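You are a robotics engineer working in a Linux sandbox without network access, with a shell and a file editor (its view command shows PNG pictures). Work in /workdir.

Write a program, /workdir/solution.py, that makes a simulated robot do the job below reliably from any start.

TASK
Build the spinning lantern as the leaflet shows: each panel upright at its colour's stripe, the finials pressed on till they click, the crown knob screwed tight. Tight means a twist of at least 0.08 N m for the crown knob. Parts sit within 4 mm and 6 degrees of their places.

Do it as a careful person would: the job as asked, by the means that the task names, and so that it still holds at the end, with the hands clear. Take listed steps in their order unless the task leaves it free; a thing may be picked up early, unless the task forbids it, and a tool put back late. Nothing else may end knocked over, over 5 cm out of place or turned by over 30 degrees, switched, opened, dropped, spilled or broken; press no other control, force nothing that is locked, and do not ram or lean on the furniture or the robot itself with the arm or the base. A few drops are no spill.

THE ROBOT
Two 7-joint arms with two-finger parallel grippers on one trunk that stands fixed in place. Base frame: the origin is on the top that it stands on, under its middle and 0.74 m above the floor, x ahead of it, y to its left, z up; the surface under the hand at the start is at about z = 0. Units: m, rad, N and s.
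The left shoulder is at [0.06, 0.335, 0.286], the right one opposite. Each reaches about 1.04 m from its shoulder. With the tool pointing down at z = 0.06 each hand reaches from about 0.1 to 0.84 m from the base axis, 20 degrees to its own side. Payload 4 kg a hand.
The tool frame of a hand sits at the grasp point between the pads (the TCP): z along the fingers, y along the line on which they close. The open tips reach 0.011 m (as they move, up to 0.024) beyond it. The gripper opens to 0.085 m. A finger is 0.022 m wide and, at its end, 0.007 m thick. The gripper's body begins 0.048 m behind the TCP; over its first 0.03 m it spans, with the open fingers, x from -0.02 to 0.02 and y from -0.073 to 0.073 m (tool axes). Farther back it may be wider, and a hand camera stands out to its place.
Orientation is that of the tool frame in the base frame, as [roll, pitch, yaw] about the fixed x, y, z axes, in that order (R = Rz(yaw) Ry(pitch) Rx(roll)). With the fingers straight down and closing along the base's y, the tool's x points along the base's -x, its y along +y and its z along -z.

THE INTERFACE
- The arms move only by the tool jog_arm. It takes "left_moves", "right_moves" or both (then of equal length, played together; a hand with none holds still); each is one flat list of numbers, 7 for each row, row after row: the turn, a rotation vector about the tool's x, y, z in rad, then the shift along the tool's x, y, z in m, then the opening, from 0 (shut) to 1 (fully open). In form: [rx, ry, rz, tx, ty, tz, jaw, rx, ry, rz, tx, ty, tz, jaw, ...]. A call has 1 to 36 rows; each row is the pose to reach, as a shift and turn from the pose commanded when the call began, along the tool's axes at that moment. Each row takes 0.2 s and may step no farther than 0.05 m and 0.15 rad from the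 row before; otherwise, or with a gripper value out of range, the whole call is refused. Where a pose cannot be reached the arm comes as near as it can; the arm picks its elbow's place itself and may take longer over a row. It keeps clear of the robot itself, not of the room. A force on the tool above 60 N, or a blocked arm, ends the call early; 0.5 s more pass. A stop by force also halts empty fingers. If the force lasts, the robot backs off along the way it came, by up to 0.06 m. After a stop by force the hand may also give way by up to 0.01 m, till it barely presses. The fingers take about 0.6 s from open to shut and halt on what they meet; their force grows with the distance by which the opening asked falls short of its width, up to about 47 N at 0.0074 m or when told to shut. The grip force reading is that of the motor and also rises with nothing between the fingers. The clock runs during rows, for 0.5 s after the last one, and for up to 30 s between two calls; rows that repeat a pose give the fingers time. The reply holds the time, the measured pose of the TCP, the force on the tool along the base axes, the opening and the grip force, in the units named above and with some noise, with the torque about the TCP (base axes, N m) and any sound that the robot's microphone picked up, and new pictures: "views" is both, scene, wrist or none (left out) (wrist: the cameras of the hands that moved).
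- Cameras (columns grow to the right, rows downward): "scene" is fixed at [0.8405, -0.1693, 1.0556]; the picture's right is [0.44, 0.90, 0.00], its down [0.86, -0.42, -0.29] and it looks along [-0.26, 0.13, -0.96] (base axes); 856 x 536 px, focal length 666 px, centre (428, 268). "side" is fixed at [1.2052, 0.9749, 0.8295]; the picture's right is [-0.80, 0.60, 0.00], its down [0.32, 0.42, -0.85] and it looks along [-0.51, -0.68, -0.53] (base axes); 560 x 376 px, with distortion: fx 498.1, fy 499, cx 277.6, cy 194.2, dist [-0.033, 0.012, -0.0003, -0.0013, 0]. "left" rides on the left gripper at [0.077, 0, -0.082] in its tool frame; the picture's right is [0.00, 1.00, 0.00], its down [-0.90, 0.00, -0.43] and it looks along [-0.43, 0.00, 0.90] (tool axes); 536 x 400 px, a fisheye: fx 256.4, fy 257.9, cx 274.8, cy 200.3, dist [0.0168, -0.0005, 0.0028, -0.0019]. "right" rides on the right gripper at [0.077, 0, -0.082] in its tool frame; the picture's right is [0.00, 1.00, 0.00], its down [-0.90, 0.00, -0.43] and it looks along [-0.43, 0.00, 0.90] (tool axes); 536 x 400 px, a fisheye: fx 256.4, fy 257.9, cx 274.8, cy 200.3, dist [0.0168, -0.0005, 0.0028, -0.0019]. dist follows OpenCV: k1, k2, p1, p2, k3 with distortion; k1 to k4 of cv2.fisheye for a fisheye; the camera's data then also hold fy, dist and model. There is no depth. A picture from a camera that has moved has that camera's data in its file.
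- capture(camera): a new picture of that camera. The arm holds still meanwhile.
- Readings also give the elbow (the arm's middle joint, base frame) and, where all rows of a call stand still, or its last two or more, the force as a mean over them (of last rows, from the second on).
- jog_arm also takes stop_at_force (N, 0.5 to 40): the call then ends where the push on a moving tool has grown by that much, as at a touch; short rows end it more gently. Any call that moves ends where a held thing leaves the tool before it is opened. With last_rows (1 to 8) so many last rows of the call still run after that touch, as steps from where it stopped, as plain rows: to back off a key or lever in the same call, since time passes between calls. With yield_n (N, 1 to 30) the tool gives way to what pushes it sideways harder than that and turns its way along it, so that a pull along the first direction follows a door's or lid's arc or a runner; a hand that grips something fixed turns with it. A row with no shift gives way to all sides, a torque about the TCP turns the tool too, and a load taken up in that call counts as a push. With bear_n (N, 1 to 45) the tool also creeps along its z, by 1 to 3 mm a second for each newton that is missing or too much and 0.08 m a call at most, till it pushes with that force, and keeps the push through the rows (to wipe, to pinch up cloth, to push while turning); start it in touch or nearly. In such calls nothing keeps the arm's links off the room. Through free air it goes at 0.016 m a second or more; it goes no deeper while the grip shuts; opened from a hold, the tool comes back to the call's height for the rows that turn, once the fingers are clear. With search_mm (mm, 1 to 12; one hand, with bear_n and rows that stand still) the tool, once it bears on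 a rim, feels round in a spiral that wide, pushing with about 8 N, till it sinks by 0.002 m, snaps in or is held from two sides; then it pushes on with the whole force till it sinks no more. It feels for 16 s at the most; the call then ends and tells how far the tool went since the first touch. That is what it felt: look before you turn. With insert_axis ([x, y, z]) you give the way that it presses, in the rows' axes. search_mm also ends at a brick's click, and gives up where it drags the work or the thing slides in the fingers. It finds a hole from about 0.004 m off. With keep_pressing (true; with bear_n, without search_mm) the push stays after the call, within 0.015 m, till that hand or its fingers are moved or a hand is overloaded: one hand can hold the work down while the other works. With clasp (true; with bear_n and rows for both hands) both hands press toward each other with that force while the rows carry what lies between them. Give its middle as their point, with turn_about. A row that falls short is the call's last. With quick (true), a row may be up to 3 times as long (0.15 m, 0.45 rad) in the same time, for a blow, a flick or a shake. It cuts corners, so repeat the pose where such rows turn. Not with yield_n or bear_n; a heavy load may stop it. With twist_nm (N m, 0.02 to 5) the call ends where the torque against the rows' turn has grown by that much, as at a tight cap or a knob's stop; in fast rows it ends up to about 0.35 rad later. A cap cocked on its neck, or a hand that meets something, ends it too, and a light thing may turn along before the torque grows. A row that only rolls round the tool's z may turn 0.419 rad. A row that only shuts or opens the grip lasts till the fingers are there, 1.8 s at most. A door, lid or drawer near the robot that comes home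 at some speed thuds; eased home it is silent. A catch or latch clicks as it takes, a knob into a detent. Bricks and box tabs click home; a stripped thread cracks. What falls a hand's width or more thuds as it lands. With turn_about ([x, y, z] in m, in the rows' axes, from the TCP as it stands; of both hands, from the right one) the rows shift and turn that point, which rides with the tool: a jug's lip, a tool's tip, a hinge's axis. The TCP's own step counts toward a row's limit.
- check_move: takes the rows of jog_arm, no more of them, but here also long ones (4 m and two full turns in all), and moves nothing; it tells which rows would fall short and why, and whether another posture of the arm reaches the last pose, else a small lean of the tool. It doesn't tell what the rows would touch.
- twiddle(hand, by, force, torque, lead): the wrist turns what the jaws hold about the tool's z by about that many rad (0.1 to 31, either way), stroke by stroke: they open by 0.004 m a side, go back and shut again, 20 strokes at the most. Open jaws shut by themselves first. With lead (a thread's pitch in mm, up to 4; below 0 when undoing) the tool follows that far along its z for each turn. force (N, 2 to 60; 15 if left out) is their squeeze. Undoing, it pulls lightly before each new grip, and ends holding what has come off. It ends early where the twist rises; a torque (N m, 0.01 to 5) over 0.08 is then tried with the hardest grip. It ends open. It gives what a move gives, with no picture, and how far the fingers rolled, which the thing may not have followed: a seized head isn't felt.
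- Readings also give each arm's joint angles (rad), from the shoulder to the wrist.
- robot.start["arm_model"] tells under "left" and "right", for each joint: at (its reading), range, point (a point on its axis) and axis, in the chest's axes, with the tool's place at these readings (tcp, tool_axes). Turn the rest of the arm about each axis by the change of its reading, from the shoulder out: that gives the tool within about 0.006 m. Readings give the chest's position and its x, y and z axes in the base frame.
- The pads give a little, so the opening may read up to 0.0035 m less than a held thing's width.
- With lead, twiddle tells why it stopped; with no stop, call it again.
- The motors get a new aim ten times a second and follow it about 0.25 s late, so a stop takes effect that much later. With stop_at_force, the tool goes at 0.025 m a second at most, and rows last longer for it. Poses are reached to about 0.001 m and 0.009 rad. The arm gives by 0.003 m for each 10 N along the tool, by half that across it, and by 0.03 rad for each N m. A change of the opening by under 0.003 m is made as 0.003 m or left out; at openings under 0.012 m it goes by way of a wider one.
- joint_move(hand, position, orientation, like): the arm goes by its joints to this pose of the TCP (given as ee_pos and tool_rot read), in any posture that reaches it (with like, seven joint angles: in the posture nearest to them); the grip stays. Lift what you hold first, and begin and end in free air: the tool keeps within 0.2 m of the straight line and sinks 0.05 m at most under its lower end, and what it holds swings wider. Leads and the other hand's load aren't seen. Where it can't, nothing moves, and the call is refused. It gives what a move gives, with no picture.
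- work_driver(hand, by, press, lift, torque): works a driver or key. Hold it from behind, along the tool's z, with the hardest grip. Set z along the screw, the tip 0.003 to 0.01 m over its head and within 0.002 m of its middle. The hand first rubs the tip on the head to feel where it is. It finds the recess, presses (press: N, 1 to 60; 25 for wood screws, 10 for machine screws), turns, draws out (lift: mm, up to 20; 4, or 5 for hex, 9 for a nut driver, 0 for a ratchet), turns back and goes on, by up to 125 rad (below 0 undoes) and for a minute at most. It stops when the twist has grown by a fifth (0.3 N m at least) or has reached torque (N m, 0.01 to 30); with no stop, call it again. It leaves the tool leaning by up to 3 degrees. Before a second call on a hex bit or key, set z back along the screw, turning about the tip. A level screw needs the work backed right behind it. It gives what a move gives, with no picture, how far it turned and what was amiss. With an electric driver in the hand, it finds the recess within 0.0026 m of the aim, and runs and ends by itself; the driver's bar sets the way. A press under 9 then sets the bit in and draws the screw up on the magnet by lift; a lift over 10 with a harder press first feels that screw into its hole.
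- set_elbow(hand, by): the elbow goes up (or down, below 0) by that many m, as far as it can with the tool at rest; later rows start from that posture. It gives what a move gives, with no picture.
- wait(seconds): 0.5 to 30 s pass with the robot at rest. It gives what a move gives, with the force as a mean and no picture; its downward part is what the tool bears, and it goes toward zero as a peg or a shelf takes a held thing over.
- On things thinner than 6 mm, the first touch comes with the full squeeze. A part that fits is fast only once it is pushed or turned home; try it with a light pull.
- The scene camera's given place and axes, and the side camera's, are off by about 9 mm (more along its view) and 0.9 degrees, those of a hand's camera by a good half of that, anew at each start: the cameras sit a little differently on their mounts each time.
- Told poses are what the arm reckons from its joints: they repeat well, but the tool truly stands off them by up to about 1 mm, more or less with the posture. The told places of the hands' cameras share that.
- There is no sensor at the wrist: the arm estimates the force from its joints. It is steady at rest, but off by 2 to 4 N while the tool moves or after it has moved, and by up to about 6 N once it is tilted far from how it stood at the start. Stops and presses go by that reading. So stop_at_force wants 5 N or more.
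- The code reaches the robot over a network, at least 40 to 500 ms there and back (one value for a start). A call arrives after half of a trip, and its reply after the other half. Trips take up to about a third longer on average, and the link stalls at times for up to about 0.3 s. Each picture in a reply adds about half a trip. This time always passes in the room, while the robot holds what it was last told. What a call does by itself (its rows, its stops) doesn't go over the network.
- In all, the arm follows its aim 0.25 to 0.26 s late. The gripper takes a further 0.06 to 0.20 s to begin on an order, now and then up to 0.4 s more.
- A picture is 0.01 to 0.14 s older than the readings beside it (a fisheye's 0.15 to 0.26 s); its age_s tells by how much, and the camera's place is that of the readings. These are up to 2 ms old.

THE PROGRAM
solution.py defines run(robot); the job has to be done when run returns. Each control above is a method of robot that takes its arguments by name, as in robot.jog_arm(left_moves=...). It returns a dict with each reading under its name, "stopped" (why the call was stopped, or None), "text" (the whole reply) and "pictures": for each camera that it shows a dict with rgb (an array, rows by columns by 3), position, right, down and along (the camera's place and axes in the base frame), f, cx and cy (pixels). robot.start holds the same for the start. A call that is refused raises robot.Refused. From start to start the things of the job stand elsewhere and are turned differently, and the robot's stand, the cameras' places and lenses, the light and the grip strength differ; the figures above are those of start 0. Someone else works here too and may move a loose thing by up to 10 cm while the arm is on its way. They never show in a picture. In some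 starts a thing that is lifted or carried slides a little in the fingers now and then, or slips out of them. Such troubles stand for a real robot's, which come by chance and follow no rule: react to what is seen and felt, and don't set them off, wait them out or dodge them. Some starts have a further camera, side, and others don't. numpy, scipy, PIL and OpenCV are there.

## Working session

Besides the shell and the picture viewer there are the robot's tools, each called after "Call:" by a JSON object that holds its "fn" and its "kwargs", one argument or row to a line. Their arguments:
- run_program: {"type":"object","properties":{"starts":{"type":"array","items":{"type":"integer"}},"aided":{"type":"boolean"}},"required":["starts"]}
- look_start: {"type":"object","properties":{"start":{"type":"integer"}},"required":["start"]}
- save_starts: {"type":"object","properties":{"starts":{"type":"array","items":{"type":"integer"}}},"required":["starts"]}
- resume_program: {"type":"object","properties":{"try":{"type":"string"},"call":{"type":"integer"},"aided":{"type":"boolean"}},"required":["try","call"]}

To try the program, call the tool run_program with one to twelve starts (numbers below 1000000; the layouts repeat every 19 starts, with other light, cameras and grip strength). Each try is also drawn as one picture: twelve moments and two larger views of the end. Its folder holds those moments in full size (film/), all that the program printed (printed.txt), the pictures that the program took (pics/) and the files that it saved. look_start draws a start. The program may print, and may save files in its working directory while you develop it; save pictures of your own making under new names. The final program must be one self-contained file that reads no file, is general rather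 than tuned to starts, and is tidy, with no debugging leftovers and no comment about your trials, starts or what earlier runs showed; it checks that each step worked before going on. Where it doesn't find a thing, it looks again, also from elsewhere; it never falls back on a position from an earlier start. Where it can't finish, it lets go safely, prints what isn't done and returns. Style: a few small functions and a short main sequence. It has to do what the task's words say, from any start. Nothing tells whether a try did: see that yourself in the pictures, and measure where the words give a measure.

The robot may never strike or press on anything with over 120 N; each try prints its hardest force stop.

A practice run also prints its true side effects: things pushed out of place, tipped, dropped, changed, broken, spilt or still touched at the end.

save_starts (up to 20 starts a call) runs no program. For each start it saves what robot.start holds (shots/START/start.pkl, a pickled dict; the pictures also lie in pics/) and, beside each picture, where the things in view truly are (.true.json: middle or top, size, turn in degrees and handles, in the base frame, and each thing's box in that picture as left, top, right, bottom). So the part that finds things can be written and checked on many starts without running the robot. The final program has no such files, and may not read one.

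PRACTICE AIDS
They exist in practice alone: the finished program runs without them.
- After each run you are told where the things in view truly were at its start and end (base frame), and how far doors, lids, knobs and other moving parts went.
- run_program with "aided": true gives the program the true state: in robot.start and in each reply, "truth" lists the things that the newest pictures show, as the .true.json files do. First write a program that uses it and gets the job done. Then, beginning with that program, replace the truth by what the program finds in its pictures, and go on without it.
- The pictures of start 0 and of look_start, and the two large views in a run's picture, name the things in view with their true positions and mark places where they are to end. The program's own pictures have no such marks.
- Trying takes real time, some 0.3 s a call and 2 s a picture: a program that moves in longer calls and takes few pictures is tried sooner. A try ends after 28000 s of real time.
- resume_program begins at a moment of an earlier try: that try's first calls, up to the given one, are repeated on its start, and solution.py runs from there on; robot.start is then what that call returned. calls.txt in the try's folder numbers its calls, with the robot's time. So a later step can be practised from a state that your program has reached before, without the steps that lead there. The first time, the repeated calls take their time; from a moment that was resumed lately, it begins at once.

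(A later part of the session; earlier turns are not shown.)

```bash
cd /workdir; cut -c1-210 runs/043_start127/log.txt | grep -v '^ *\(jog\|st \)' | head -150
```

```text
    r #1 play9  t 2.5 p [ 0.4094 -0.1993  0.2997] err [0.1 -0.5 -0.2 | -0.2 -0.1 -0.0] gap 0.0851 0.1 F [1.7 1.5 0.9] q6 1.3 q7 1.7 ey -0.33 sw -0.11 tw 1.8  
    r #2 play8  t 4.7 p [ 0.3727 -0.2852  0.3323] err [-0.2 0.2 -0.6 | -0.2 0.1 0.1] gap 0.0851 0.0 F [ 0.4  1.7 -0.8] q6 1.4 q7 0.9 ey -0.34 sw -0.01 tw 0.8  
    r #3 play8  t 6.8 p [ 0.3399 -0.3602  0.3606] err [-0.1 0.2 -0.6 | 0.1 0.0 -0.0] gap 0.0851 0.1 F [ 0.8  1.2 -0.6] q6 1.5 q7 0.1 ey -0.33 sw 0.01 tw 0.1  
    l #4 play9  t 9.3 p [0.3745 0.2807 0.3414] err [-0.2 -0.0 0.3 | -0.1 -0.2 -0.3] gap 0.0851 0.1 F [-0.5 -0.5  1.4] q6 1.5 q7 1.6 ey 0.45 sw 0.46 tw -2.0  
    l #5 ELBOW 0.46 -> 0.20 t 10.7 p [0.374  0.2804 0.3417] err [0.3 0.2 0.0 | -0.1 -0.1 -0.1] gap 0.0851 0.0 F [ 0.1 -0.2  0.8] q6 1.4 q7 1.8 ey 0.39 sw 0.20 tw -2.0  
    l #6 play8  t 13.0 p [0.3557 0.323  0.3514] err [-0.2 0.2 0.1 | 0.2 0.1 -0.1] gap 0.0851 0.2 F [ 0.1 -0.3  1.3] q6 1.4 q7 1.0 ey 0.32 sw -0.07 tw -1.0  
    l #7 play8  t 15.2 p [0.3394 0.3604 0.36  ] err [-0.6 -0.4 0.0 | -0.1 0.2 -0.2] gap 0.0851 0.0 F [ 0.5 -0.5  0.3] q6 1.5 q7 0.3 ey 0.28 sw -0.20 tw -0.1  
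    r #9 play9  t 19.3 p [ 0.4183 -0.1921  0.3227] err [0.7 -0.2 0.6 | -0.3 -0.1 -0.2] gap 0.0851 0.1 F [-0.2 -1.2  0.3] q6 1.4 q7 0.6 ey -0.33 sw -0.10 tw 0.6  
    r #10 play8  t 21.6 p [ 0.5075 -0.0012  0.2807] err [0.3 0.3 0.4 | 0.0 -0.2 0.0] gap 0.0851 0.0 F [-0.8 -0.7  0.5] q6 1.5 q7 1.3 ey -0.24 sw -0.42 tw 1.5  
    r #11 ELBOW -0.42 -> -0.06 t 23.5 p [ 0.5074 -0.0016  0.2809] err [-0.0 0.0 0.2 | -0.0 -0.2 -0.2] gap 0.0851 0.1 F [ 1.  -0.4  0. ] q6 1.4 q7 1.5 ey -0.20 sw -0.06 tw 1.5  
    r #12 play5  t 25.1 p [0.5518 0.0938 0.2587] err [0.1 -0.3 1.3 | 0.3 0.1 -0.2] gap 0.0851 0.0 F [ 0.2 -0.1  0.6] q6 1.7 q7 2.0 ey -0.12 sw -0.19 tw 2.0  
  view 1 right
    r #14 play10  t 27.8 p [0.5486 0.0785 0.2283] err [0.3 -0.6 -0.4 | -0.0 -0.1 0.1] gap 0.0851 0.0 F [0.2 0.3 0. ] q6 1.5 q7 1.0 ey -0.13 sw -0.03 tw 1.0  
    r #15 play3  t 29.0 p [0.5489 0.0745 0.22  ] err [0.3 0.3 0.0 | 0.1 -0.2 0.1] gap 0.0851 0.1 F [0.  0.7 1.3] q6 1.5 q7 0.7 ey -0.13 sw 0.00 tw 0.7  
  view 2 right
    r #17 play9  t 31.6 p [0.5492 0.0883 0.2197] err [0.0 -0.1 0.3 | 0.1 -0.2 0.2] gap 0.0851 0.0 F [ 0.5 -1.6 -0.7] q6 1.5 q7 -0.2 ey -0.10 sw 0.18 tw -0.3  
    r #18 play8  t 33.7 p [0.5493 0.1044 0.22  ] err [-0.7 0.1 0.0 | 0.3 0.0 0.1] gap 0.0851 0.1 F [ 0.8 -1.4  0.1] q6 1.6 q7 -1.4 ey -0.08 sw 0.35 tw -1.5  
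    r #19 ELBOW 0.35 -> 0.16 t 35.1 p [0.5502 0.1043 0.2199] err [0.1 -0.4 0.1 | 0.2 0.0 -0.2] gap 0.0851 0.0 F [ 0.6 -1.5 -0.3] q6 1.6 q7 -1.4 ey -0.09 sw 0.16 tw -1.5  
    r #20 play6  t 36.9 p [0.5501 0.1138 0.2194] err [0.1 0.2 0.6 | 0.2 0.0 0.0] gap 0.0851 0.1 F [ 0.8 -0.6  0. ] q6 1.6 q7 -2.1 ey -0.08 sw 0.27 tw -2.2  
  view 3 right
    r #22 play10  t 39.8 p [0.5224 0.0992 0.2058] err [0.1 0.2 -0.4 | 0.1 -0.1 0.0] gap 0.0851 0.2 F [ 1.8 -0.2  0.8] q6 1.4 q7 -1.1 ey -0.10 sw 0.10 tw -1.2  
    r #23 play4  t 41.1 p [0.5127 0.0941 0.2002] err [0.7 -0.1 -0.2 | -0.1 -0.1 -0.1] gap 0.0851 0.2 F [0.6 0.3 0.5] q6 1.4 q7 -0.7 ey -0.12 sw 0.03 tw -0.8  
  view 4 right
    r #25 play9  t 44.3 p [0.5361 0.1016 0.2218] err [-0.1 0.4 0.3 | -0.1 -0.2 -0.3] gap 0.0851 0.0 F [-0.8  0.  -1.5] q6 1.5 q7 0.2 ey -0.12 sw -0.15 tw 0.3  
    r #26 play8  t 46.6 p [0.5627 0.1114 0.2474] err [0.5 0.1 -0.0 | -0.1 -0.1 0.1] gap 0.0851 0.0 F [ 0.4 -0.5 -0.1] q6 1.7 q7 1.4 ey -0.11 sw -0.34 tw 1.4  
    r #27 ELBOW -0.34 -> -0.34 t 47.5 p [0.5628 0.1113 0.2477] err [0.3 0.1 -0.3 | -0.1 -0.1 0.3] gap 0.0851 0.0 F [ 0.5 -0.5 -0.4] q6 1.7 q7 1.4 ey -0.11 sw -0.34 tw 1.4  
    r #28 play5  t 50.2 p [0.5749 0.1149 0.2593] err [1.1 -1.2 0.7 | -0.4 0.0 -0.1] gap 0.0851 0.0 F [-0.2 -0.7 -0.7] q6 1.9 q7 2.0 ey -0.08 sw -1.34 tw 2.0  
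    r #29 ELBOW -1.34 -> -1.34 t 51.1 p [0.5749 0.1148 0.2593] err [1.1 -1.3 0.7 | -0.4 0.0 -0.1] gap 0.0851 0.1 F [-0.2 -0.6 -0.7] q6 1.9 q7 2.0 ey -0.08 sw -1.34 tw 2.0  
  view 5 right
    r #31 play10  t 53.8 p [0.5746 0.1001 0.2288] err [0.4 1.3 -0.9 | 0.2 -0.4 0.3] gap 0.0851 0.0 F [0.2 0.  0.9] q6 1.7 q7 0.8 ey -0.13 sw -0.52 tw 1.0  
    r #32 ELBOW -0.52 -> -0.49 t 55.3 p [0.5745 0.1003 0.2287] err [0.6 1.2 -0.8 | 0.2 -0.4 0.0] gap 0.0851 0.1 F [0.2 0.2 0.5] q6 1.7 q7 0.9 ey -0.13 sw -0.49 tw 1.0  
    r #33 play3  t 56.4 p [0.5736 0.0962 0.2199] err [0.5 0.6 0.1 | 0.1 -0.5 0.1] gap 0.0851 0.1 F [0.9 0.5 0. ] q6 1.7 q7 0.6 ey -0.13 sw -0.46 tw 0.7  
    r #34 ELBOW -0.46 -> -0.36 t 57.9 p [0.5738 0.0961 0.2205] err [0.5 0.8 -0.5 | 0.1 -0.4 0.0] gap 0.0851 0.0 F [0.3 1.2 0.5] q6 1.7 q7 0.6 ey -0.13 sw -0.36 tw 0.7  
  view 6 right
    r #36 play9  t 60.5 p [0.5745 0.11   0.2204] err [0.8 0.0 -0.3 | -0.3 -0.3 0.1] gap 0.0851 0.0 F [ 0.7 -0.8  1.3] q6 1.7 q7 -0.4 ey -0.10 sw -0.26 tw -0.3  
    r #37 play8  t 62.7 p [0.5752 0.1263 0.221 ] err [0.1 -1.2 -0.9 | 0.0 -0.1 0.4] gap 0.0851 0.2 F [ 1.  -0.8  0.5] q6 1.8 q7 -1.5 ey -0.08 sw -0.20 tw -1.5  
    r #38 play6  t 64.9 p [0.5747 0.1356 0.2203] err [-0.2 -0.0 -0.3 | 0.3 0.2 -0.1] gap 0.0851 0.1 F [ 0.9 -0.8  0. ] q6 1.9 q7 -2.2 ey -0.07 sw -0.71 tw -2.2  
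    r #39 ELBOW -0.71 -> -0.70 t 65.8 p [0.5747 0.1355 0.2203] err [-0.1 -0.0 -0.3 | 0.3 0.2 -0.2] gap 0.0851 0.0 F [ 0.8 -0.9  0. ] q6 1.9 q7 -2.2 ey -0.07 sw -0.70 tw -2.2  
  view 7 right
    r #41 play10  t 68.5 p [0.548  0.1214 0.2063] err [0.9 -0.9 -0.8 | 0.1 0.1 -0.1] gap 0.0851 0.0 F [ 0.9  0.5 -0.3] q6 1.6 q7 -1.2 ey -0.11 sw -0.19 tw -1.2  
    r #42 play4  t 69.9 p [0.5374 0.1161 0.2009] err [1.0 -0.6 -0.9 | -0.2 -0.2 -0.0] gap 0.0851 0.0 F [1.2 0.5 1.1] q6 1.5 q7 -0.8 ey -0.12 sw -0.24 tw -0.8  
  view 8 right
    r #44 play4  t 72.0 p [0.5365 0.1154 0.1102] err [0.1 0.1 -0.2 | -0.2 -0.2 0.1] gap 0.0851 0.1 F [0.5 1.1 0.6] q6 1.3 q7 -0.8 ey -0.11 sw -0.22 tw -0.8  
  view 9 right
    r #46 play3  t 73.5 p [0.5368 0.1151 0.2013] err [0.4 0.4 -1.3 | -0.0 0.1 0.1] gap 0.0851 0.1 F [ 0.8 -0.7 -1.1] q6 1.5 q7 -0.8 ey -0.12 sw -0.22 tw -0.8  
    r #47 play9  t 76.1 p [ 0.6404 -0.1198  0.2198] err [0.4 -0.2 0.2 | -0.0 -0.0 0.2] gap 0.0851 0.1 F [-0.2  0.9 -0.1] q6 1.4 q7 -0.4 ey -0.26 sw -0.22 tw -0.4  
  view 10 right
    r #49 play7  t 78.3 p [ 0.4993 -0.1202  0.22  ] err [-0.7 0.2 0.0 | -0.0 -0.0 0.1] gap 0.0851 0.0 F [1.5 0.3 0.2] q6 1.2 q7 -0.6 ey -0.29 sw -0.18 tw -0.5  
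  view 11 right
    r #51 play8  t 80.7 p [ 0.5002 -0.3198  0.2199] err [0.2 -0.2 0.1 | -0.0 -0.0 0.2] gap 0.0851 0.1 F [ 0.4  1.6 -0.3] q6 1.1 q7 -0.1 ey -0.36 sw -0.12 tw -0.0  
  view 12 right
    r #53 play7  t 82.8 p [ 0.6398 -0.3196  0.2193] err [-0.2 -0.4 0.7 | 0.0 -0.1 0.1] gap 0.0851 0.1 F [ 0.  -0.4 -0.4] q6 1.3 q7 -0.1 ey -0.36 sw -0.19 tw -0.0  
  view 13 right
calibrated right [567.5 110.3 0.0 | 0.0 0.0 165.0] 0.9508483336025338 [5.2 3.2 6.7 | -0.7 -0.3 0.1]
    l #55 play9  t 85.7 p [0.424  0.2677 0.3225] err [0.5 -0.0 0.7 | -0.2 -0.3 0.1] gap 0.0851 0.0 F [-0.9  1.   1. ] q6 1.4 q7 0.4 ey 0.44 sw 0.48 tw -0.8  
    l #56 ELBOW 0.48 -> 0.28 t 87.2 p [0.4236 0.2682 0.3232] err [-0.2 0.0 -0.0 | -0.1 -0.2 -0.2] gap 0.0851 0.0 F [-0.9  0.5  1.8] q6 1.4 q7 0.6 ey 0.39 sw 0.28 tw -0.8  
    l #57 play8  t 89.4 p [0.5195 0.1623 0.281 ] err [0.6 -0.2 0.1 | -0.2 0.1 0.1] gap 0.0851 0.1 F [-1.7  1.9  0.3] q6 1.5 q7 1.3 ey 0.40 sw 0.71 tw -1.8  
    l #58 ELBOW 0.71 -> 0.10 t 91.9 p [0.5188 0.1629 0.2809] err [0.4 0.7 0.2 | -0.2 0.2 -0.1] gap 0.0851 0.0 F [-0.1  1.5  1.1] q6 1.3 q7 1.7 ey 0.29 sw 0.10 tw -1.8  
    l #59 play5  t 93.5 p [0.5675 0.1101 0.2601] err [0.1 -0.2 -0.1 | 0.2 0.1 0.2] gap 0.0851 0.1 F [-0.3  0.5  0.5] q6 1.4 q7 2.2 ey 0.27 sw 0.22 tw -2.3  
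  view 14 left
    l #61 play10  t 96.2 p [0.5643 0.1254 0.2273] err [0.7 0.4 0.7 | -0.2 -0.2 -0.1] gap 0.0851 0.1 F [-0.3  0.5  1.9] q6 1.3 q7 1.2 ey 0.25 sw 0.06 tw -1.3  
    l #62 play3  t 97.4 p [0.5633 0.1299 0.2198] err [-0.0 0.8 0.2 | -0.2 -0.2 0.1] gap 0.0851 0.0 F [-0.1 -0.6  1. ] q6 1.3 q7 1.0 ey 0.24 sw 0.01 tw -1.0  
  view 15 left
    l #64 play9  t 99.9 p [0.5644 0.116  0.22  ] err [-0.1 0.1 -0.0 | -0.2 -0.1 0.0] gap 0.0851 0.0 F [-0.7  2.   0.8] q6 1.3 q7 0.1 ey 0.21 sw -0.14 tw 0.0  
    l #65 play8  t 102.1 p [0.5653 0.0999 0.2199] err [-0.3 0.3 0.1 | -0.2 -0.1 -0.0] gap 0.0851 0.0 F [ 0.2 -0.3  1.1] q6 1.3 q7 -0.9 ey 0.16 sw -0.34 tw 1.2  
    l #66 ELBOW -0.34 -> -0.21 t 103.3 p [0.5652 0.1003 0.2196] err [-0.1 -0.1 0.4 | -0.2 -0.1 -0.0] gap 0.0851 0.0 F [0.  0.  0.8] q6 1.3 q7 -1.0 ey 0.19 sw -0.21 tw 1.2  
    l #67 play6  t 105.1 p [0.5656 0.0898 0.2192] err [-0.6 -0.1 0.8 | -0.0 -0.1 -0.0] gap 0.0851 0.1 F [0.1 1.2 0.8] q6 1.3 q7 -1.7 ey 0.16 sw -0.33 tw 1.9  
    l #68 ELBOW -0.33 -> -0.20 t 106.3 p [0.5658 0.0899 0.2197] err [-0.5 0.1 0.3 | -0.0 -0.1 -0.0] gap 0.0851 0.1 F [-0.4  0.8  0.7] q6 1.3 q7 -1.8 ey 0.18 sw -0.20 tw 1.9  
  view 16 left
    l #70 play10  t 109.0 p [0.5383 0.1053 0.2055] err [0.5 -0.3 -0.1 | 0.2 0.0 -0.1] gap 0.0851 0.2 F [ 0.9 -1.1  1.2] q6 1.2 q7 -0.8 ey 0.23 sw -0.02 tw 0.9  
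    l #71 play4  t 110.4 p [0.5268 0.1105 0.1996] err [-0.7 -0.2 0.4 | 0.2 0.0 0.2] gap 0.0851 0.0 F [ 0.1 -0.4  1.7] q6 1.1 q7 -0.5 ey 0.24 sw 0.04 tw 0.4  
  view 17 left
    l #73 play3  t 112.3 p [0.5278 0.1102 0.11  ] err [0.3 0.1 0.0 | 0.2 0.0 0.1] gap 0.0851 0.0 F [0.2 1.2 0.7] q6 0.9 q7 -0.5 ey 0.23 sw 0.04 tw 0.5  
  view 18 left
    l #75 play4  t 113.8 p [0.5276 0.11   0.2004] err [0.1 0.3 -0.4 | 0.2 0.1 0.1] gap 0.0851 0.1 F [-0.8 -0.2  0. ] q6 1.1 q7 -0.5 ey 0.24 sw 0.03 tw 0.5  
    l #76 play7  t 115.8 p [0.64   0.221  0.2191] err [0.0 -1.0 0.9 | -0.4 0.0 -0.1] gap 0.0851 0.0 F [-1.1  0.7  1.1] q6 1.4 q7 -0.2 ey 0.29 sw 0.03 tw 0.2  
  view 19 left
    l #78 play7  t 117.9 p [0.4995 0.2196 0.2202] err [-0.5 0.4 -0.2 | 0.1 0.0 -0.0] gap 0.0851 0.1 F [1.1 0.4 0.9] q6 1.1 q7 -0.3 ey 0.30 sw 0.03 tw 0.3  
  view 20 left
    l #80 play8  t 120.2 p [0.4996 0.4401 0.2197] err [-0.4 -0.1 0.3 | 0.0 -0.2 0.0] gap 0.0851 0.2 F [ 0.3 -0.6  1. ] q6 1.1 q7 0.3 ey 0.37 sw -0.01 tw -0.2  
  view 21 left
    l #82 play7  t 122.3 p [0.6402 0.4394 0.2197] err [0.2 0.6 0.3 | 0.1 -0.2 -0.1] gap 0.0851 0.0 F [-1.   0.5  1.7] q6 1.4 q7 0.2 ey 0.38 sw -0.02 tw -0.2  
  view 22 left
calibrated left [567.2 111.7 -0.0 | -0.0 0.0 165.1] 0.9356965922198139 [8.9 -2.6 -7.5 | 0.2 -0.0 -0.3]
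found post [460.5 270.7 10.0 | 0.1 0.0 0.4] 0.93
found post [512.4 270.9 10.0 | 0.2 -0.3 90.2] 0.9
found post [616.7 271.1 10.0 | -0.5 -0.0 179.3] 0.83
found post [668.9 270.3 10.0 | -0.4 0.1 84.4] 0.73
found roof frame [455.9 472.7 6.7 | -0.2 -0.2 21.5] 0.84
found drum [631.5 -64.6 8.0 | -0.2 0.8 4.9] 0.76
found vane wheel [487.5 -90.3 8.0 | -0.4 0.2 8.4] 0.77
found blue panel [478.0 -225.1 8.0 | 0.0 -1.8 -0.0] 0.89
found green panel [535.3 -225.2 8.0 | -0.0 -1.3 -0.0] 0.92
found yellow panel [594.0 -225.5 8.0 | -0.1 -1.8 0.0] 0.9
found red panel [651.4 -225.6 8.0 | -0.0 -1.5 0.2] 0.9
found tea light [700.0 -277.7 6.3 | -2.3 23.8 -10.7] 0.93
found tea light [700.1 -210.4 5.5 | 0.5 24.0 4.7] 0.92
found spindle [564.2 271.9 8.0 | 0.7 -0.1 4.7] 0.74
found crown knob [633.4 416.6 20.2 | -67.1 70.6 67.1] 0.69
found finial [669.8 378.5 7.5 | 0.0 -0.0 2.6] 0.92
found finial [669.8 474.7 6.9 | -0.1 0.1 -1.0] 0.91
found finial [669.7 330.5 7.5 | 0.0 -0.0 -3.2] 0.91
found finial [669.8 426.5 7.8 | 0.0 -0.0 1.6] 0.9
STEP 0 tea light call 83 cpu 30 wall 169
PICK tea light right cost 2.21 grip [-4.6 -2.7 36.0 | -166.5 -44.6 -29.4] open 42 own 0.6 hold [-4.6 -2.7 36.0 | -166.5 -44.6 -29.4] at [700.0 -277.7 6.1 | -2.3 23.8 -10.7] goal [540.2 118.8 18.0 | -0.0 0.0 30.
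    r #84 play10  t 150.2 p [ 0.7096 -0.2793  0.0945] err [-0.3 -0.1 0.6 | 0.1 -0.0 -0.0] gap 0.0419 0.1 F [1.1 0.3 1.1] q6 1.4 q7 0.2 ey -0.36 sw -0.31 tw 0.3  
    r #85 ELBOW -0.31 -> -0.17 t 151.4 p [ 0.7097 -0.2791  0.0949] err [-0.1 -0.3 0.2 | 0.1 -0.0 -0.0] gap 0.0419 0.1 F [ 0.8 -0.5 -0.4] q6 1.4 q7 0.3 ey -0.34 sw -0.17 tw 0.3  
  view 23 right
  fit sight tea light v23 sup 0.95/72 d [1.5 1.5 0.2 | 4.3 -3.1 -3.2] at [701.7 -276.5 5.5 | 0.9 20.2 -14.7]
  fit both tea light v23 sup 0.94/179 d [-0.2 -0.0 -0.2 | -0.1 1.5 -4.5] at [699.8 -277.7 5.9 | -3.3 25.2 -15.2]
    r #87 play2  t 152.5 p [ 0.7121 -0.2851  0.0832] err [-0.2 -0.3 0.5 | -0.1 0.1 -0.1] gap 0.0419 0.1 F [-0.3  0.7  1. ] q6 1.4 q7 0.3 ey -0.35 sw -0.17 tw 0.3  
    r #88 play9 {'stop_at_force': 8} t 154.9 p [ 0.7108 -0.2797  0.0409] err [0.1 0.2 0.2 | -0.1 0.1 -0.2] gap 0.0419 0.1 F [0.9 1.2 2.4] q6 1.3 q7 0.3 ey -0.34 sw -0.17 tw 0.3  
    r #89 play1  t 156.1 p [ 0.7105 -0.2795  0.0407] err [-0.1 -0.0 0.4 | -0.1 0.1 -0.1] gap 0.0291 9.8 F [1.  0.7 1.3] q6 1.3 q7 0.3 ey -0.34 sw -0.17 tw 0.3  
    r #90 play7  t 158.0 p [ 0.7129 -0.2853  0.0838] err [0.5 0.1 -0.3 | -0.1 0.1 -0.1] gap 0.0291 9.8 F [-0.7  0.2 -1.9] q6 1.4 q7 0.3 ey -0.35 sw -0.17 tw 0.3  
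    r #91 play31  t 164.8 p [0.5194 0.0839 0.0919] err [-0.4 -0.6 -0.1 | 0.1 0.2 0.0] gap 0.0291 9.8 F [1.3 0.7 1.5] q6 0.5 q7 0.2 ey -0.20 sw -0.23 tw 0.6  
  view 24 right
  fit lantern plinth v24 sup 0.99/347 d [-0.8 1.3 0.6 | 0.0 -0.0 -0.1] at [567.7 110.2 0.5 | 0.0 0.0 165.0]
   supports 0.91 0.91
  fit load tea light v24 sup 0.91/78 d [-0.0 -0.2 -1.6 | -0.2 0.1 0.0] at [522.1 88.4 54.7 | -0.1 0.0 30.1]
   in hand change [-0.0 0.1 1.6 | -0.1 -0.2 -0.0]
   offsets []
    r #93 play7  t 167.2 p [0.5381 0.1131 0.0796] err [0.2 0.0 0.2 | 0.0 -0.1 -0.1] gap 0.0291 9.8 F [-0.1  0.   2.7] q6 0.6 q7 0.2 ey -0.18 sw -0.24 tw 0.5  
    r #94 play14 {'stop_at_force': 8} t 170.5 p [0.5386 0.1138 0.0538] err [2.8 0.1 -4.3 | 0.0 0.2 -0.1] gap 0.0291 9.9 F [-1.4  0.   8.6] q6 0.5 q7 0.2 ey -0.17 sw -0.24 tw 0.6  
   height -1.9 lateral [0.658 0.96 ]
    r #95 play1  t 171.9 p [0.5387 0.1135 0.0537] err [0.9 0.3 0.4 | 0.0 0.1 -0.1] gap 0.0403 0.1 F [0.  0.4 2.1] q6 0.5 q7 0.2 ey -0.17 sw -0.24 tw 0.6  
    r #96 play6  t 173.7 p [0.5381 0.1129 0.0972] err [-1.4 0.1 4.2 | 0.0 0.3 -0.1] gap 0.0403 0.1 F [1.  0.  0.2] q6 0.6 q7 0.2 ey -0.18 sw -0.24 tw 0.5  
  view 25 right
  fit lantern plinth v25 sup 0.98/316 d [-0.1 -0.3 -0.3 | 0.0 -0.0 0.0] at [567.9 110.4 0.3 | 0.0 0.0 165.1]
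  fit placed tea light v25 sup 0.91/74 d [-0.4 -0.2 -1.2 | 1.3 -0.6 -0.0] at [541.2 117.7 17.1 | 1.1 1.8 165.0]
STEP 1 tea light call 97 cpu 31 wall 233
PICK tea light right cost 3.34 grip [-5.5 -5.5 36.0 | -58.0 140.0 15.5] open 42 own 1.0 hold [-5.5 -5.5 36.0 | -58.0 140.0 15.5] at [700.1 -210.4 6.1 | 0.5 24.0 4.7] goal [594.9 103.2 18.3 | -0.0 0.0 -59.9]
    r #98 play11  t 177.1 p [ 0.564  -0.0025  0.0963] err [-0.6 0.1 0.2 | 0.0 -0.3 0.4] gap 0.0403 0.0 F [0.8 0.9 0.1] q6 0.9 q7 -0.6 ey -0.14 sw 0.07 tw -0.7  
    r #99 play14  t 180.4 p [ 0.6163 -0.115   0.1466] err [-0.7 -0.2 -0.8 | -0.1 -0.2 0.3] gap 0.0406 0.1 F [-1.1  1.1 -0.3] q6 1.4 q7 -1.3 ey -0.18 sw 0.25 tw -1.5  
    r #100 play10  t 183.1 p [ 0.7013 -0.2072  0.1458] err [0.3 0.1 -0.1 | -0.0 0.0 0.4] gap 0.0403 0.0 F [-1.1 -0.6  0.6] q6 1.5 q7 -2.1 ey -0.28 sw 0.31 tw -2.2  
    r #101 ELBOW 0.31 -> 0.16 t 184.3 p [ 0.7013 -0.2071  0.1462] err [0.2 0.3 -0.4 | -0.1 -0.0 0.3] gap 0.0403 0.0 F [0.2 0.1 0.7] q6 1.5 q7 -2.1 ey -0.30 sw 0.16 tw -2.2  
    r #102 play1  t 185.1 p [ 0.7098 -0.2162  0.1462] err [0.2 0.3 -0.4 | -0.0 0.0 0.1] gap 0.0403 0.1 F [-0.4  0.5  1. ] q6 1.5 q7 -2.2 ey -0.31 sw 0.17 tw -2.3  
    r #103 play4  t 186.4 p [ 0.7086 -0.2165  0.0944] err [1.5 0.6 0.6 | -0.1 0.1 0.1] gap 0.0403 0.1 F [0.7 2.1 2.1] q6 1.4 q7 -2.2 ey -0.31 sw 0.16 tw -2.2  
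  view 26 right
  fit sight tea light v26 sup 0.88/85 d [-1.6 -1.3 -0.1 | -3.5 5.7 5.3] at [698.7 -211.8 6.6 | -2.0 29.5 10.7]
  fit both tea light v26 sup 0.80/184 d [-1.5 -1.0 -0.3 | -3.0 5.6 4.4] at [698.7 -211.6 6.4 | -1.7 29.4 9.7]
    r #105 play2  t 187.7 p [ 0.7231 -0.2256  0.0858] err [0.0 0.0 -0.5 | 0.1 0.2 0.0] gap 0.0403 0.0 F [0.1 0.9 1.6] q6 1.6 q7 -2.3 ey -0.31 sw 0.19 tw -2.3  
    r #106 play11 {'stop_at_force': 8} t 190.5 p [ 0.712  -0.2146  0.043 ] err [-0.4 0.7 -1.2 | 0.1 0.1 -0.0] gap 0.0406 0.1 F [ 0.  -0.3  1.5] q6 1.5 q7 -2.2 ey -0.30 sw 0.19 tw -2.3  
    r #107 play1  t 191.5 p [ 0.7125 -0.215   0.0422] err [-0.4 -0.2 -0.7 | 0.1 0.1 -0.0] gap 0.0294 11.1 F [0.5 0.  1.3] q6 1.5 q7 -2.2 ey -0.30 sw 0.19 tw -2.3  
    r #108 play7  t 193.5 p [ 0.7234 -0.2252  0.0861] err [-0.5 0.2 -0.7 | 0.1 0.1 -0.0] gap 0.0294 10.7 F [0.1 0.1 0.3] q6 1.6 q7 -2.3 ey -0.31 sw 0.18 tw -2.3  
    r #109 play22  t 198.6 p [ 0.6571 -0.1763  0.1891] err [-0.4 -0.8 -1.0 | -0.0 0.1 -0.1] gap 0.0294 10.7 F [ 1.2 -1.1  0. ] q6 1.3 q7 -1.5 ey -0.23 sw 0.13 tw -1.6  
    r #110 play8  t 200.8 p [ 0.6372 -0.1124  0.1882] err [0.8 0.0 -0.1 | 0.0 -0.3 0.4] gap 0.0294 11.8 F [ 0.8 -0.9  0.3] q6 1.3 q7 -0.6 ey -0.23 sw -0.06 tw -0.6  
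    r #111 play6  t 202.6 p [ 0.6229 -0.0634  0.1884] err [1.3 0.6 -0.3 | -0.2 -0.2 -0.0] gap 0.0294 11.1 F [ 1.2 -1.6  0.5] q6 1.4 q7 0.1 ey -0.22 sw -0.21 tw 0.2  
    r #112 play2  t 203.6 p [ 0.6171 -0.0473  0.188 ] err [0.5 0.4 0.1 | -0.1 -0.2 0.2] gap 0.0294 11.2 F [ 0.1 -0.9 -1. ] q6 1.4 q7 0.3 ey -0.22 sw -0.25 tw 0.4  
    r #113 play8  t 205.8 p [0.5978 0.0178 0.1884] err [-0.0 1.4 -0.3 | 0.0 -0.2 0.0] gap 0.0294 11.3 F [ 1.7 -0.9 -0.8] q6 1.4 q7 1.3 ey -0.20 sw -0.44 tw 1.4  
    r #114 ELBOW -0.44 -> 0.02 t 207.8 p [0.5981 0.0175 0.1889] err [-0.5 1.5 -0.8 | -0.0 -0.2 0.3] gap 0.0294 10.9 F [1.4 0.5 0. ] q6 1.4 q7 1.5 ey -0.15 sw 0.02 tw 1.4  
```

```bash
cd /workdir; cat src/f_plan.py | head -170
```

```text
# ---------------------------------------------------------------- planning a grip

PAD = 11 * MM  # half a finger's width
PINCH = 8 * MM  # from the finger tips to the middle of the grip
PLAY = 12 * MM  # by which the fingers open wider than a part
CROWDING = {0: 10, 2 * MM: 6, 4 * MM: 1.5, 8 * MM: 0.5, 14 * MM: 0.15}  # the cost of coming so near to another thing
AWKWARD = 8  # the cost from which a grip is not worth having
CARRY = 0.17  # the height at which a part passes over all others
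BACK_OFF = 0.09  # how far a hand stands back before and after a part changes hands
ROCK = 18 * DEG  # from this tilt a small round part rocks onto its foot by itself


class Grip:
    """A hand's pose in a part's frame, the span of the part between its fingers, and what speaks against it.

    Where taking the part swings it into line, hold is the hand's pose in its frame afterwards; path leads to where the fingers shut."""

    def __init__(self, pose, span, cost=0.0, opening=None, hold=None, sweep=()):
        self.pose, self.span, self.cost, self.path = pose, span, cost, [pose, *sweep]
        self.opening, self.hold = opening or span + PLAY, pose if hold is None else hold


class Plan:
    """Which arm takes a thing with which grip, and the thing's pose at the goal."""

    def __init__(self, cost, arm, thing, grip, goal=None):
        self.cost, self.arm, self.thing, self.grip, self.goal = cost, arm, thing, grip, goal


def cheapest(plans):
    return min(plans, key=lambda plan: plan.cost, default=None)


@cache
def hand_skin(opening):
    """Points on a hand that is open by so many mm, and the headroom that each of them needs."""
    points = skin(fingers(opening * MM), 4 * MM)
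    return np.vstack([HAND_SKIN, points]), np.repeat([20 * MM, -0.5 * MM], [len(HAND_SKIN), len(points)])


class Rating:
    """Rates a hand's pose by the strain on the arm and by how near the open hand comes to other things.

    carry is the height to which the thing is lifted; at CARRY it is on its way to its seat.
    Behind a panel's seat there is just room for a finger, so the drum and its wheel don't count there."""

    def __init__(self, bench, thing, carry):
        passed = [thing] + [other for other in bench.built if other.part in (DRUM, VANE) and thing.part.flat and carry == CARRY]
        self.reliefs, self.carry = [(bench.relief(margin, passed), cost) for margin, cost in CROWDING.items()], carry
        self.blocked = bench.blocked

    def __call__(self, arm, pose, grip):
        lifted, cost = raised(pose @ grip.path[-1], max(0, self.carry - pose[2, 3])), 0
        for step in grip.path:
            cost = cost if cost > 18 else max(cost, self.rate(arm, pose @ step, lifted, grip.opening))
        return cost

    def rate(self, arm, hand, lifted, opening):
        strain = max(arm.strain(hand), arm.strain(lifted))
        if strain > 20 or hand[2, 2] > 0.2:
            return strain + 30
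        body, headroom = hand_skin(round(opening / MM))
        points = apply(hand, body)
        spots, heights = cells(points), points[:, 2] - headroom
        repeats = sum(np.linalg.norm((hand - old)[:3, 3]) < 0.02 and abs(hand[:3, 1] @ old[:3, 1]) > 0.95 for old in self.blocked)
        return strain + 3 * abs(hand[2, 1]) + 4 * repeats + sum(cost for relief, cost in self.reliefs if np.any(relief[spots] > heights))


def crossing(arm, pose):
    """The cost of reaching over to the other arm's side."""
    return np.interp(pose[1, 3] * arm.side, (-0.45, -0.3, 0, 0.1), (10, 2, 0.2, 0))


def from_tips(tips, gap):
    """The pose of a hand that is open by the gap and points down the z of a frame between its finger tips."""
    return tips @ DOWN @ shift(z=-finger_reach(gap))


def grip_sets(part):
    """The proper grips, leaning about the line on which the fingers close, as lists that differ in their yaw alone. A deep grip is the safer one."""
    yaws = np.array([90, 270] if part.flat else range(0, 360, 90 if part is POST else 15)) * DEG
    for lean in np.array([0] if part is KNOB else [0, 10, -10, 20, -20, 30, -30, 40, -40]) * DEG:
        for aside, higher in product((21 * MM, -21 * MM), (0, 7 * MM, 19 * MM)) if part.flat else [(0, 0)]:
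            tips = shift(aside - PINCH * np.sin(lean), 0, part.tips + higher + PAD * abs(np.sin(lean))) @ turn(y=lean)
            cost = (lean / (30 * DEG)) ** 2 * (1.3 if lean > 0 else 1) + 60 * higher
            yield yaws, [Grip(from_tips(turn(z=yaw) @ tips, part.width), part.width, cost) for yaw in yaws]


def plan_carry(bench, thing, goal):
    """The easiest way to bring a standing thing to the goal, or to a pose that looks the same."""
    rate, period, plans = Rating(bench, thing, CARRY), thing.part.period, []
    for arm, (yaws, grips) in product(bench.arms, grip_sets(thing.part)):
        cost = grips[0].cost + crossing(arm, thing.pose)
        if not plans or cost < cheapest(plans).cost:
            take, put = (np.array([rate(arm, pose, grip) for grip in grips]) for pose in (thing.pose, goal))
            turns = yaws - yaws[:, None]
            costs = take[:, None] + put + (1000 * np.abs(wrap(turns, period)) if period else 0)
            first, last = np.unravel_index(costs.argmin(), costs.shape)
            plans.append(Plan(cost + costs.min(), arm, thing, grips[first], goal @ turn(z=turns[first, last])))
    return cheapest(plans)


def plan_watch(watcher, hands, target, load):
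    """A pose from which a hand's camera sees a target and the other hand's load, best along the line on which that one's fingers close."""
    options = []
    for bearing, distance, height, side in product(np.arange(30, 151, 15) * DEG * watcher.side, (0.2, 0.24, 0.28), (0.15, 0.22), (1, -1)):
        out, height = np.array([np.cos(bearing), np.sin(bearing), 0]), height + max(0, 0.12 - target[2])
        for squint in np.array([33, 22, 11]) * DEG:
            roll = turn(x=side * (np.arctan2(distance, height) - squint))
            pose = hand_pose(target + out * distance + UP * height, bearing - side * np.pi / 2) @ roll @ shift(-0.037, 0, 0.0815)
            camera = pose @ watcher.camera
            ray = unit(load.middle - camera[:3, 3])
            sight = np.interp(np.arccos(ray @ camera[:3, 2]) / DEG, (35, 50, 65), (0, 0.3, 1.5))
            sight += np.interp(abs(ray @ hands[0][:3, 1]), (0.25, 0.5, 0.8), (4, 1, 0))
            options.append((watcher.strain(pose) + sight + 5 * np.hypot(distance, height) + np.interp(pose[0, 3], (0.33, 0.38), (5, 0)), pose))
    return min(options, key=lambda option: option[0] + np.interp(min(apart(option[1], hand) for hand in hands), (ROOM, 1.5 * ROOM), (20, 0)))[1]


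# ---------------------------------------------------------------- planning for round parts that lie

def belly_down(pose):
    """A round part's pose, turned about its axis so that its x points up."""
    return pose @ turn(z=np.arctan2(pose[2, 1], pose[2, 0]))


def lying_grips(part, tilts, edges, cost=0.0):
    """Grips on a lying part, in its belly-down frame, with the wrist tilted toward its tip and the fingers' edge so far from its foot."""
    for (tilt, edge), flip in product(zip(tilts, edges), QUARTERS[::2]):
        tips = shift(PAD * abs(np.sin(tilt)) - 7 * MM, 0, edge + PAD * np.cos(tilt)) @ turn(y=np.pi / 2 - tilt) @ flip
        yield Grip(from_tips(tips, part.width), part.width, cost)


def crosswise_grips(part):
    """Narrow grips from above on a lying part, at any angle to it, for where there is no room at its sides."""
    for yaw, aside in product(range(0, 360, 15), (0, 6 * MM, -6 * MM)):
        tips = shift(-7 * MM, 0, part.slices[0]) @ turn(y=np.pi / 2) @ turn(z=yaw * DEG)
        across = apply(inv(tips), part.bulk.points)[:, 1]
        span, cost = np.ptp(across), 4.5 + abs(np.sin(2 * yaw * DEG)) + 60 * abs(aside)
        yield Grip(from_tips(tips @ shift(aside, across.min() + span / 2), span), span, cost, span + 7 * MM)


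def free_spots(bench, thing):
    """The nearest places on the boards with room for a part, else the place under it."""
    relief = bench.relief(24 * MM + thing.part.size.max() / 2, [thing])
    spots = np.array([(x, y, BOARD) for x in np.arange(0.46, 0.66, 0.03) for y in np.arange(-0.4, 0.55, 0.03)])
    spots = spots[(relief[cells(spots)] < BOARD + MM) & (cv2.erode(bench.ground, np.ones((25, 25)))[cells(spots)] > BOARD - MM)]
    spots = spots[np.linalg.norm(spots - thing.middle, axis=1).argsort()[:12]]
    return [shift(*spot) for spot in spots] or [shift(*thing.middle[:2], bench.relief(2 * MM, [thing])[cells(thing.skin)].max())]


def plan_stand(bench, thing):
    """The easiest way to set a lying round part on its foot, or else to lay it down where that can be done."""
    part, rate, plans = thing.part, Rating(bench, thing, 0.05), []
    spots = free_spots(bench, thing)
    tipped = shift(x=-part.width / 2) @ turn(y=-ROCK) @ shift(x=part.width / 2)
    standing = [spot @ turn(z=yaw * DEG) @ tipped for spot in spots for yaw in range(0, 360, 30)]
    lying = [spot @ shift(z=part.width / 2) @ turn(z=-np.pi / 2) @ turn(y=-np.pi / 2) for spot in spots]
    tilts = np.array([22, 30, 38, 46]) * DEG
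    edges = (2 * MM - (part.width / 2 - 7 * MM + 2 * PAD * np.sin(tilts)) * np.sin(ROCK)) / np.cos(ROCK)
    options = [(lying_grips(part, tilts, edges), standing), (crosswise_grips(part), lying)]
    options += [(lying_grips(part, np.arange(-30, 31, 15) * DEG, [edge] * 5, 2.5 + 100 * edge), lying) for edge in (-3 * MM, 2 * MM, 6 * MM)]
    for grips, goals in options:
        takes = [(grip.cost + crossing(arm, thing.pose) + rate(arm, thing.pose, grip), arm, grip) for grip, arm in product(grips, bench.arms)]
        for take, arm, grip in sorted(takes, key=lambda take: take[0])[:4]:
            plans += [Plan(take + crossing(arm, goal) + rate(arm, goal, grip), arm, thing, grip, goal) for goal in goals]
    return cheapest(plans)
```

```bash
cd /workdir; cut -c1-170 runs/043_start127/log.txt | grep -v '^    [lr] #' | grep -v 'fit lantern\|offsets\|^  view' | sed -n '36,200p' | cut -c1-150
```

```text
  fit load tea light v27 sup 0.60/88 d [0.3 0.2 -0.1 | 0.5 -0.6 -0.0] at [630.4 94.0 58.3 | -0.2 -0.9 -60.1]
   in hand change [0.0 -0.0 0.1 | 0.1 -0.8 0.0]
   height 6.9 lateral [0.3302 0.7958]
   supports 0.56 0.56
  fit load tea light v28 sup 0.55/87 d [-0.1 0.4 0.4 | 0.4 -0.4 -0.0] at [629.1 95.1 56.3 | 0.4 -0.6 -59.7]
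   in hand change [0.0 0.3 -0.4 | 0.0 -0.6 0.0]
   height 4.7 lateral [-1.119   0.7517]
   supports 0.34 0.34
  fit load tea light v29 sup 0.34/86 d [0.5 -0.2 1.3 | 0.2 -0.4 -0.0] at [628.5 93.3 57.0 | 0.1 -0.3 -60.3]
   in hand change [-0.0 -0.4 -1.3 | 0.2 -0.5 0.0]
   height 4.5 lateral [0.6631 0.4867]
   supports 0.26 0.26
  fit load tea light v30 sup 0.29/84 d [0.5 -0.3 2.2 | 0.1 -0.2 -0.0] at [627.9 94.0 58.5 | 0.1 -0.1 -59.8]
   in hand change [-0.0 -0.5 -2.2 | 0.1 -0.2 0.0]
   height 4.3 lateral [-1.269  -0.0574]
   supports 0.31 0.31
  fit load tea light v31 sup 0.32/86 d [0.4 -0.2 1.8 | 0.1 -0.3 -0.0] at [628.1 93.9 57.7 | 0.0 -0.3 -60.0]
   in hand change [-0.0 -0.4 -1.8 | 0.1 -0.3 0.0]
   height 4.4 lateral [0.0189 0.9336]
   supports 0.25 0.25
  fit load tea light v32 sup 0.28/84 d [0.4 -0.2 2.1 | 0.1 -0.3 -0.0] at [628.2 93.9 58.1 | 0.1 -0.3 -60.0]
   in hand change [-0.0 -0.4 -2.1 | 0.1 -0.3 0.0]
   height 4.4 lateral [-1.5225 -0.1148]
   supports 0.24 0.24
  fit load tea light v33 sup 0.27/84 d [0.1 0.0 2.1 | 0.2 -0.2 -0.0] at [627.9 93.4 58.0 | 0.1 -0.3 -60.0]
   in hand change [-0.0 -0.1 -2.1 | 0.0 -0.3 0.0]
   height 4.3 lateral [-0.967  0.92 ]
   supports 0.29 0.29
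  fit load tea light v34 sup 0.29/86 d [0.4 -0.2 1.8 | 0.1 -0.3 -0.0] at [628.0 93.5 57.2 | -0.3 -0.6 -60.0]
   in hand change [-0.0 -0.3 -1.8 | 0.1 -0.3 0.0]
   height 4.6 lateral [ 0.4239 -0.3297]
   supports 0.25 0.25
  fit load tea light v35 sup 0.25/84 d [0.4 -0.3 2.3 | 0.1 -0.2 -0.0] at [628.3 93.4 57.6 | -0.1 -0.0 -60.1]
   in hand change [-0.0 -0.5 -2.3 | 0.1 -0.2 0.0]
   height 4.5 lateral [1.2618 1.0464]
   supports 0.27 0.27
  fit load tea light v36 sup 0.28/84 d [0.4 -0.3 2.3 | 0.1 -0.3 -0.0] at [628.2 93.4 58.3 | -0.1 -0.6 -60.1]
   in hand change [-0.0 -0.4 -2.3 | 0.1 -0.3 0.0]
   height 4.1 lateral [-1.4508 -0.2069]
   supports 0.27 0.27
  fit load tea light v37 sup 0.27/84 d [0.4 -0.2 2.2 | 0.1 -0.3 -0.0] at [627.6 93.0 57.9 | 0.1 -0.1 -60.1]
   in hand change [-0.0 -0.3 -2.2 | 0.1 -0.3 0.0]
   height 7.9 lateral [0.6119 2.0319]
   supports 0.34 0.34
  fit load tea light v38 sup 0.35/85 d [0.5 -0.2 1.8 | 0.2 -0.5 -0.0] at [628.0 92.9 58.1 | 0.1 -0.5 -60.2]
   in hand change [-0.0 -0.4 -1.8 | 0.2 -0.5 0.0]
   height 5.9 lateral [-0.2781 -1.402 ]
   supports 0.28 0.28
  fit load tea light v39 sup 0.27/84 d [0.2 -0.1 0.6 | 0.1 -0.1 -0.0] at [627.9 93.2 59.0 | 0.1 -0.1 -60.6]
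   in hand change [-0.0 -0.1 -0.6 | 0.0 -0.2 0.0]
   height 4.0 lateral [-2.155   0.8515]
   supports 0.29 0.29
  fit load tea light v40 sup 0.31/86 d [0.1 0.1 -0.3 | 0.2 -0.3 -0.0] at [627.9 92.6 58.6 | -0.2 -0.5 -61.2]
   in hand change [0.0 0.0 0.3 | 0.1 -0.4 0.0]
   height 5.9 lateral [ 0.9783 -0.8533]
  ! put back
   stood at 2.3
PICK tea light right cost 5.57 grip [-7.1 -7.1 35.2 | -54.3 131.0 19.7] open 42 own 1.8 hold [-7.1 -7.1 35.2 | -54.3 131.0 19.7] at [698.7 -211.6 7.4 
  fit sight tea light v41 sup 0.78/86 d [1.5 2.7 0.9 | -1.2 -0.1 2.0] at [700.1 -208.7 7.3 | -3.5 29.2 7.6]
  fit both tea light v41 sup 0.78/86 d [1.5 2.7 0.8 | -1.3 -0.2 2.3] at [700.2 -208.7 7.3 | -3.6 29.2 8.0]
   supports 0.25 0.25
  fit load tea light v42 sup 0.28/88 d [-0.3 0.3 0.3 | 0.0 -0.1 0.0] at [627.7 93.1 58.5 | -0.1 0.0 -60.6]
   in hand change [0.0 0.5 -0.3 | 0.1 -0.1 -0.0]
   height 4.6 lateral [-1.3357  0.9492]
   supports 0.25 0.25
  fit load tea light v43 sup 0.26/91 d [-0.4 0.4 -0.6 | -0.0 -0.0 0.0] at [627.8 92.4 56.0 | -0.0 0.0 -60.6]
   in hand change [0.0 0.6 0.6 | 0.0 -0.0 -0.0]
   height 4.9 lateral [-0.6472  0.6281]
   supports 0.22 0.22
  fit load tea light v44 sup 0.23/88 d [-0.3 0.3 -0.4 | -0.0 -0.1 0.0] at [627.8 92.8 56.8 | -0.0 0.0 -60.7]
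   in hand change [-0.0 0.5 0.4 | 0.1 -0.0 -0.0]
   height 5.3 lateral [1.1689 0.3193]
   supports 0.24 0.24
  fit load tea light v45 sup 0.24/88 d [-0.3 0.3 -0.4 | -0.0 -0.0 0.0] at [628.3 92.3 56.3 | -0.1 -0.0 -60.6]
   in hand change [-0.0 0.5 0.4 | 0.1 0.0 -0.0]
   height 4.7 lateral [-1.1081 -0.2413]
   supports 0.24 0.24
  fit load tea light v46 sup 0.21/88 d [-0.2 0.2 -0.3 | -0.0 -0.1 -0.0] at [627.5 92.5 56.7 | -0.2 -0.1 -60.2]
   in hand change [0.0 0.3 0.3 | 0.1 -0.0 0.0]
   height 4.8 lateral [0.0895 0.8161]
   supports 0.24 0.24
  fit load tea light v47 sup 0.24/89 d [-0.2 0.2 -0.4 | -0.0 -0.0 -0.0] at [627.8 92.6 56.0 | 0.1 -0.2 -60.3]
   in hand change [0.0 0.3 0.4 | 0.0 -0.0 0.0]
   height 5.0 lateral [-0.5669 -0.3001]
   supports 0.22 0.22
  fit load tea light v48 sup 0.22/88 d [-0.3 0.3 -0.2 | -0.0 -0.0 0.0] at [627.4 92.1 56.3 | 0.2 -0.1 -60.7]
   in hand change [0.0 0.4 0.2 | 0.0 -0.0 -0.0]
   height 4.5 lateral [-0.919   1.2878]
   supports 0.24 0.24
  fit load tea light v49 sup 0.24/88 d [-0.3 0.3 -0.0 | -0.0 -0.0 0.0] at [627.1 92.1 56.9 | -0.1 0.1 -60.6]
   in hand change [0.0 0.4 0.0 | 0.0 -0.0 -0.0]
   height 4.8 lateral [-0.1922 -0.6445]
   supports 0.22 0.22
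  fit load tea light v50 sup 0.23/90 d [-0.4 0.4 -0.8 | -0.0 0.0 0.0] at [627.6 91.3 55.7 | -0.0 0.1 -60.8]
   in hand change [0.0 0.6 0.8 | 0.0 0.0 -0.0]
   height 4.8 lateral [1.5406 0.7041]
   supports 0.20 0.20
  fit load tea light v51 sup 0.21/89 d [-0.1 0.0 -0.8 | -0.0 0.1 0.0] at [627.2 91.6 55.6 | 0.1 -0.1 -60.8]
   in hand change [0.0 0.0 0.8 | -0.0 0.0 -0.0]
   height 4.8 lateral [-1.5574 -0.5277]
   supports 0.21 0.21
  fit load tea light v52 sup 0.21/88 d [-0.1 0.1 -0.2 | -0.0 -0.0 0.0] at [626.6 91.2 56.0 | -0.2 -0.0 -60.8]
   in hand change [-0.0 0.1 0.2 | 0.0 0.0 -0.0]
   height 8.1 lateral [0.07   1.6926]
   supports 0.21 0.21
  fit load tea light v53 sup 0.20/87 d [0.3 -0.3 -0.5 | 0.0 -0.0 0.0] at [626.8 91.7 56.0 | 0.1 -0.2 -60.9]
   in hand change [0.0 -0.4 0.5 | -0.0 -0.0 -0.0]
   height 4.1 lateral [-0.7247 -0.9384]
   supports 0.19 0.19
  fit load tea light v54 sup 0.18/87 d [0.2 -0.2 -0.4 | -0.0 -0.0 -0.0] at [626.7 91.4 56.2 | 0.2 -0.1 -60.8]
   in hand change [0.0 -0.3 0.4 | 0.0 -0.0 0.0]
   height 4.0 lateral [-1.5646  0.9055]
   supports 0.20 0.20
  fit load tea light v55 sup 0.22/86 d [-0.1 0.0 0.7 | -0.0 0.1 -0.0] at [627.3 91.3 57.2 | -0.0 0.2 -60.7]
   in hand change [0.0 0.1 -0.7 | -0.0 0.1 0.0]
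   height 4.4 lateral [ 1.5016 -0.8039]
  ! put back
   stood at -0.4
PICK tea light right cost 5.07 grip [-6.8 -3.9 36.0 | -161.1 -43.2 -43.2] open 42 own 1.3 hold [-6.8 -3.9 36.0 | -161.1 -43.2 -43.2] at [700.2 -208.7 
  fit sight tea light v56 sup 0.89/71 d [1.7 1.4 0.8 | -0.2 0.0 0.4] at [701.8 -207.1 7.1 | -4.3 29.1 6.2]
  fit both tea light v56 sup 0.90/71 d [1.7 1.3 0.6 | -0.5 0.0 0.8] at [701.8 -207.2 6.9 | -4.4 29.1 6.6]
   supports 0.43 0.49
  fit load tea light v57 sup 0.50/74 d [-0.2 0.1 -5.8 | -0.0 0.2 0.0] at [558.3 101.3 75.5 | -0.2 0.2 -30.9]
   in hand change [-0.1 -0.2 5.8 | 0.1 -0.2 -0.0]
   height -0.5 lateral [-0.9427  0.5111]
  fit placed tea light v58 sup 0.60/70 d [-0.1 0.2 0.2 | -0.1 0.1 0.1] at [594.0 99.6 18.3 | -0.1 -0.1 164.1]
END wall 880
```

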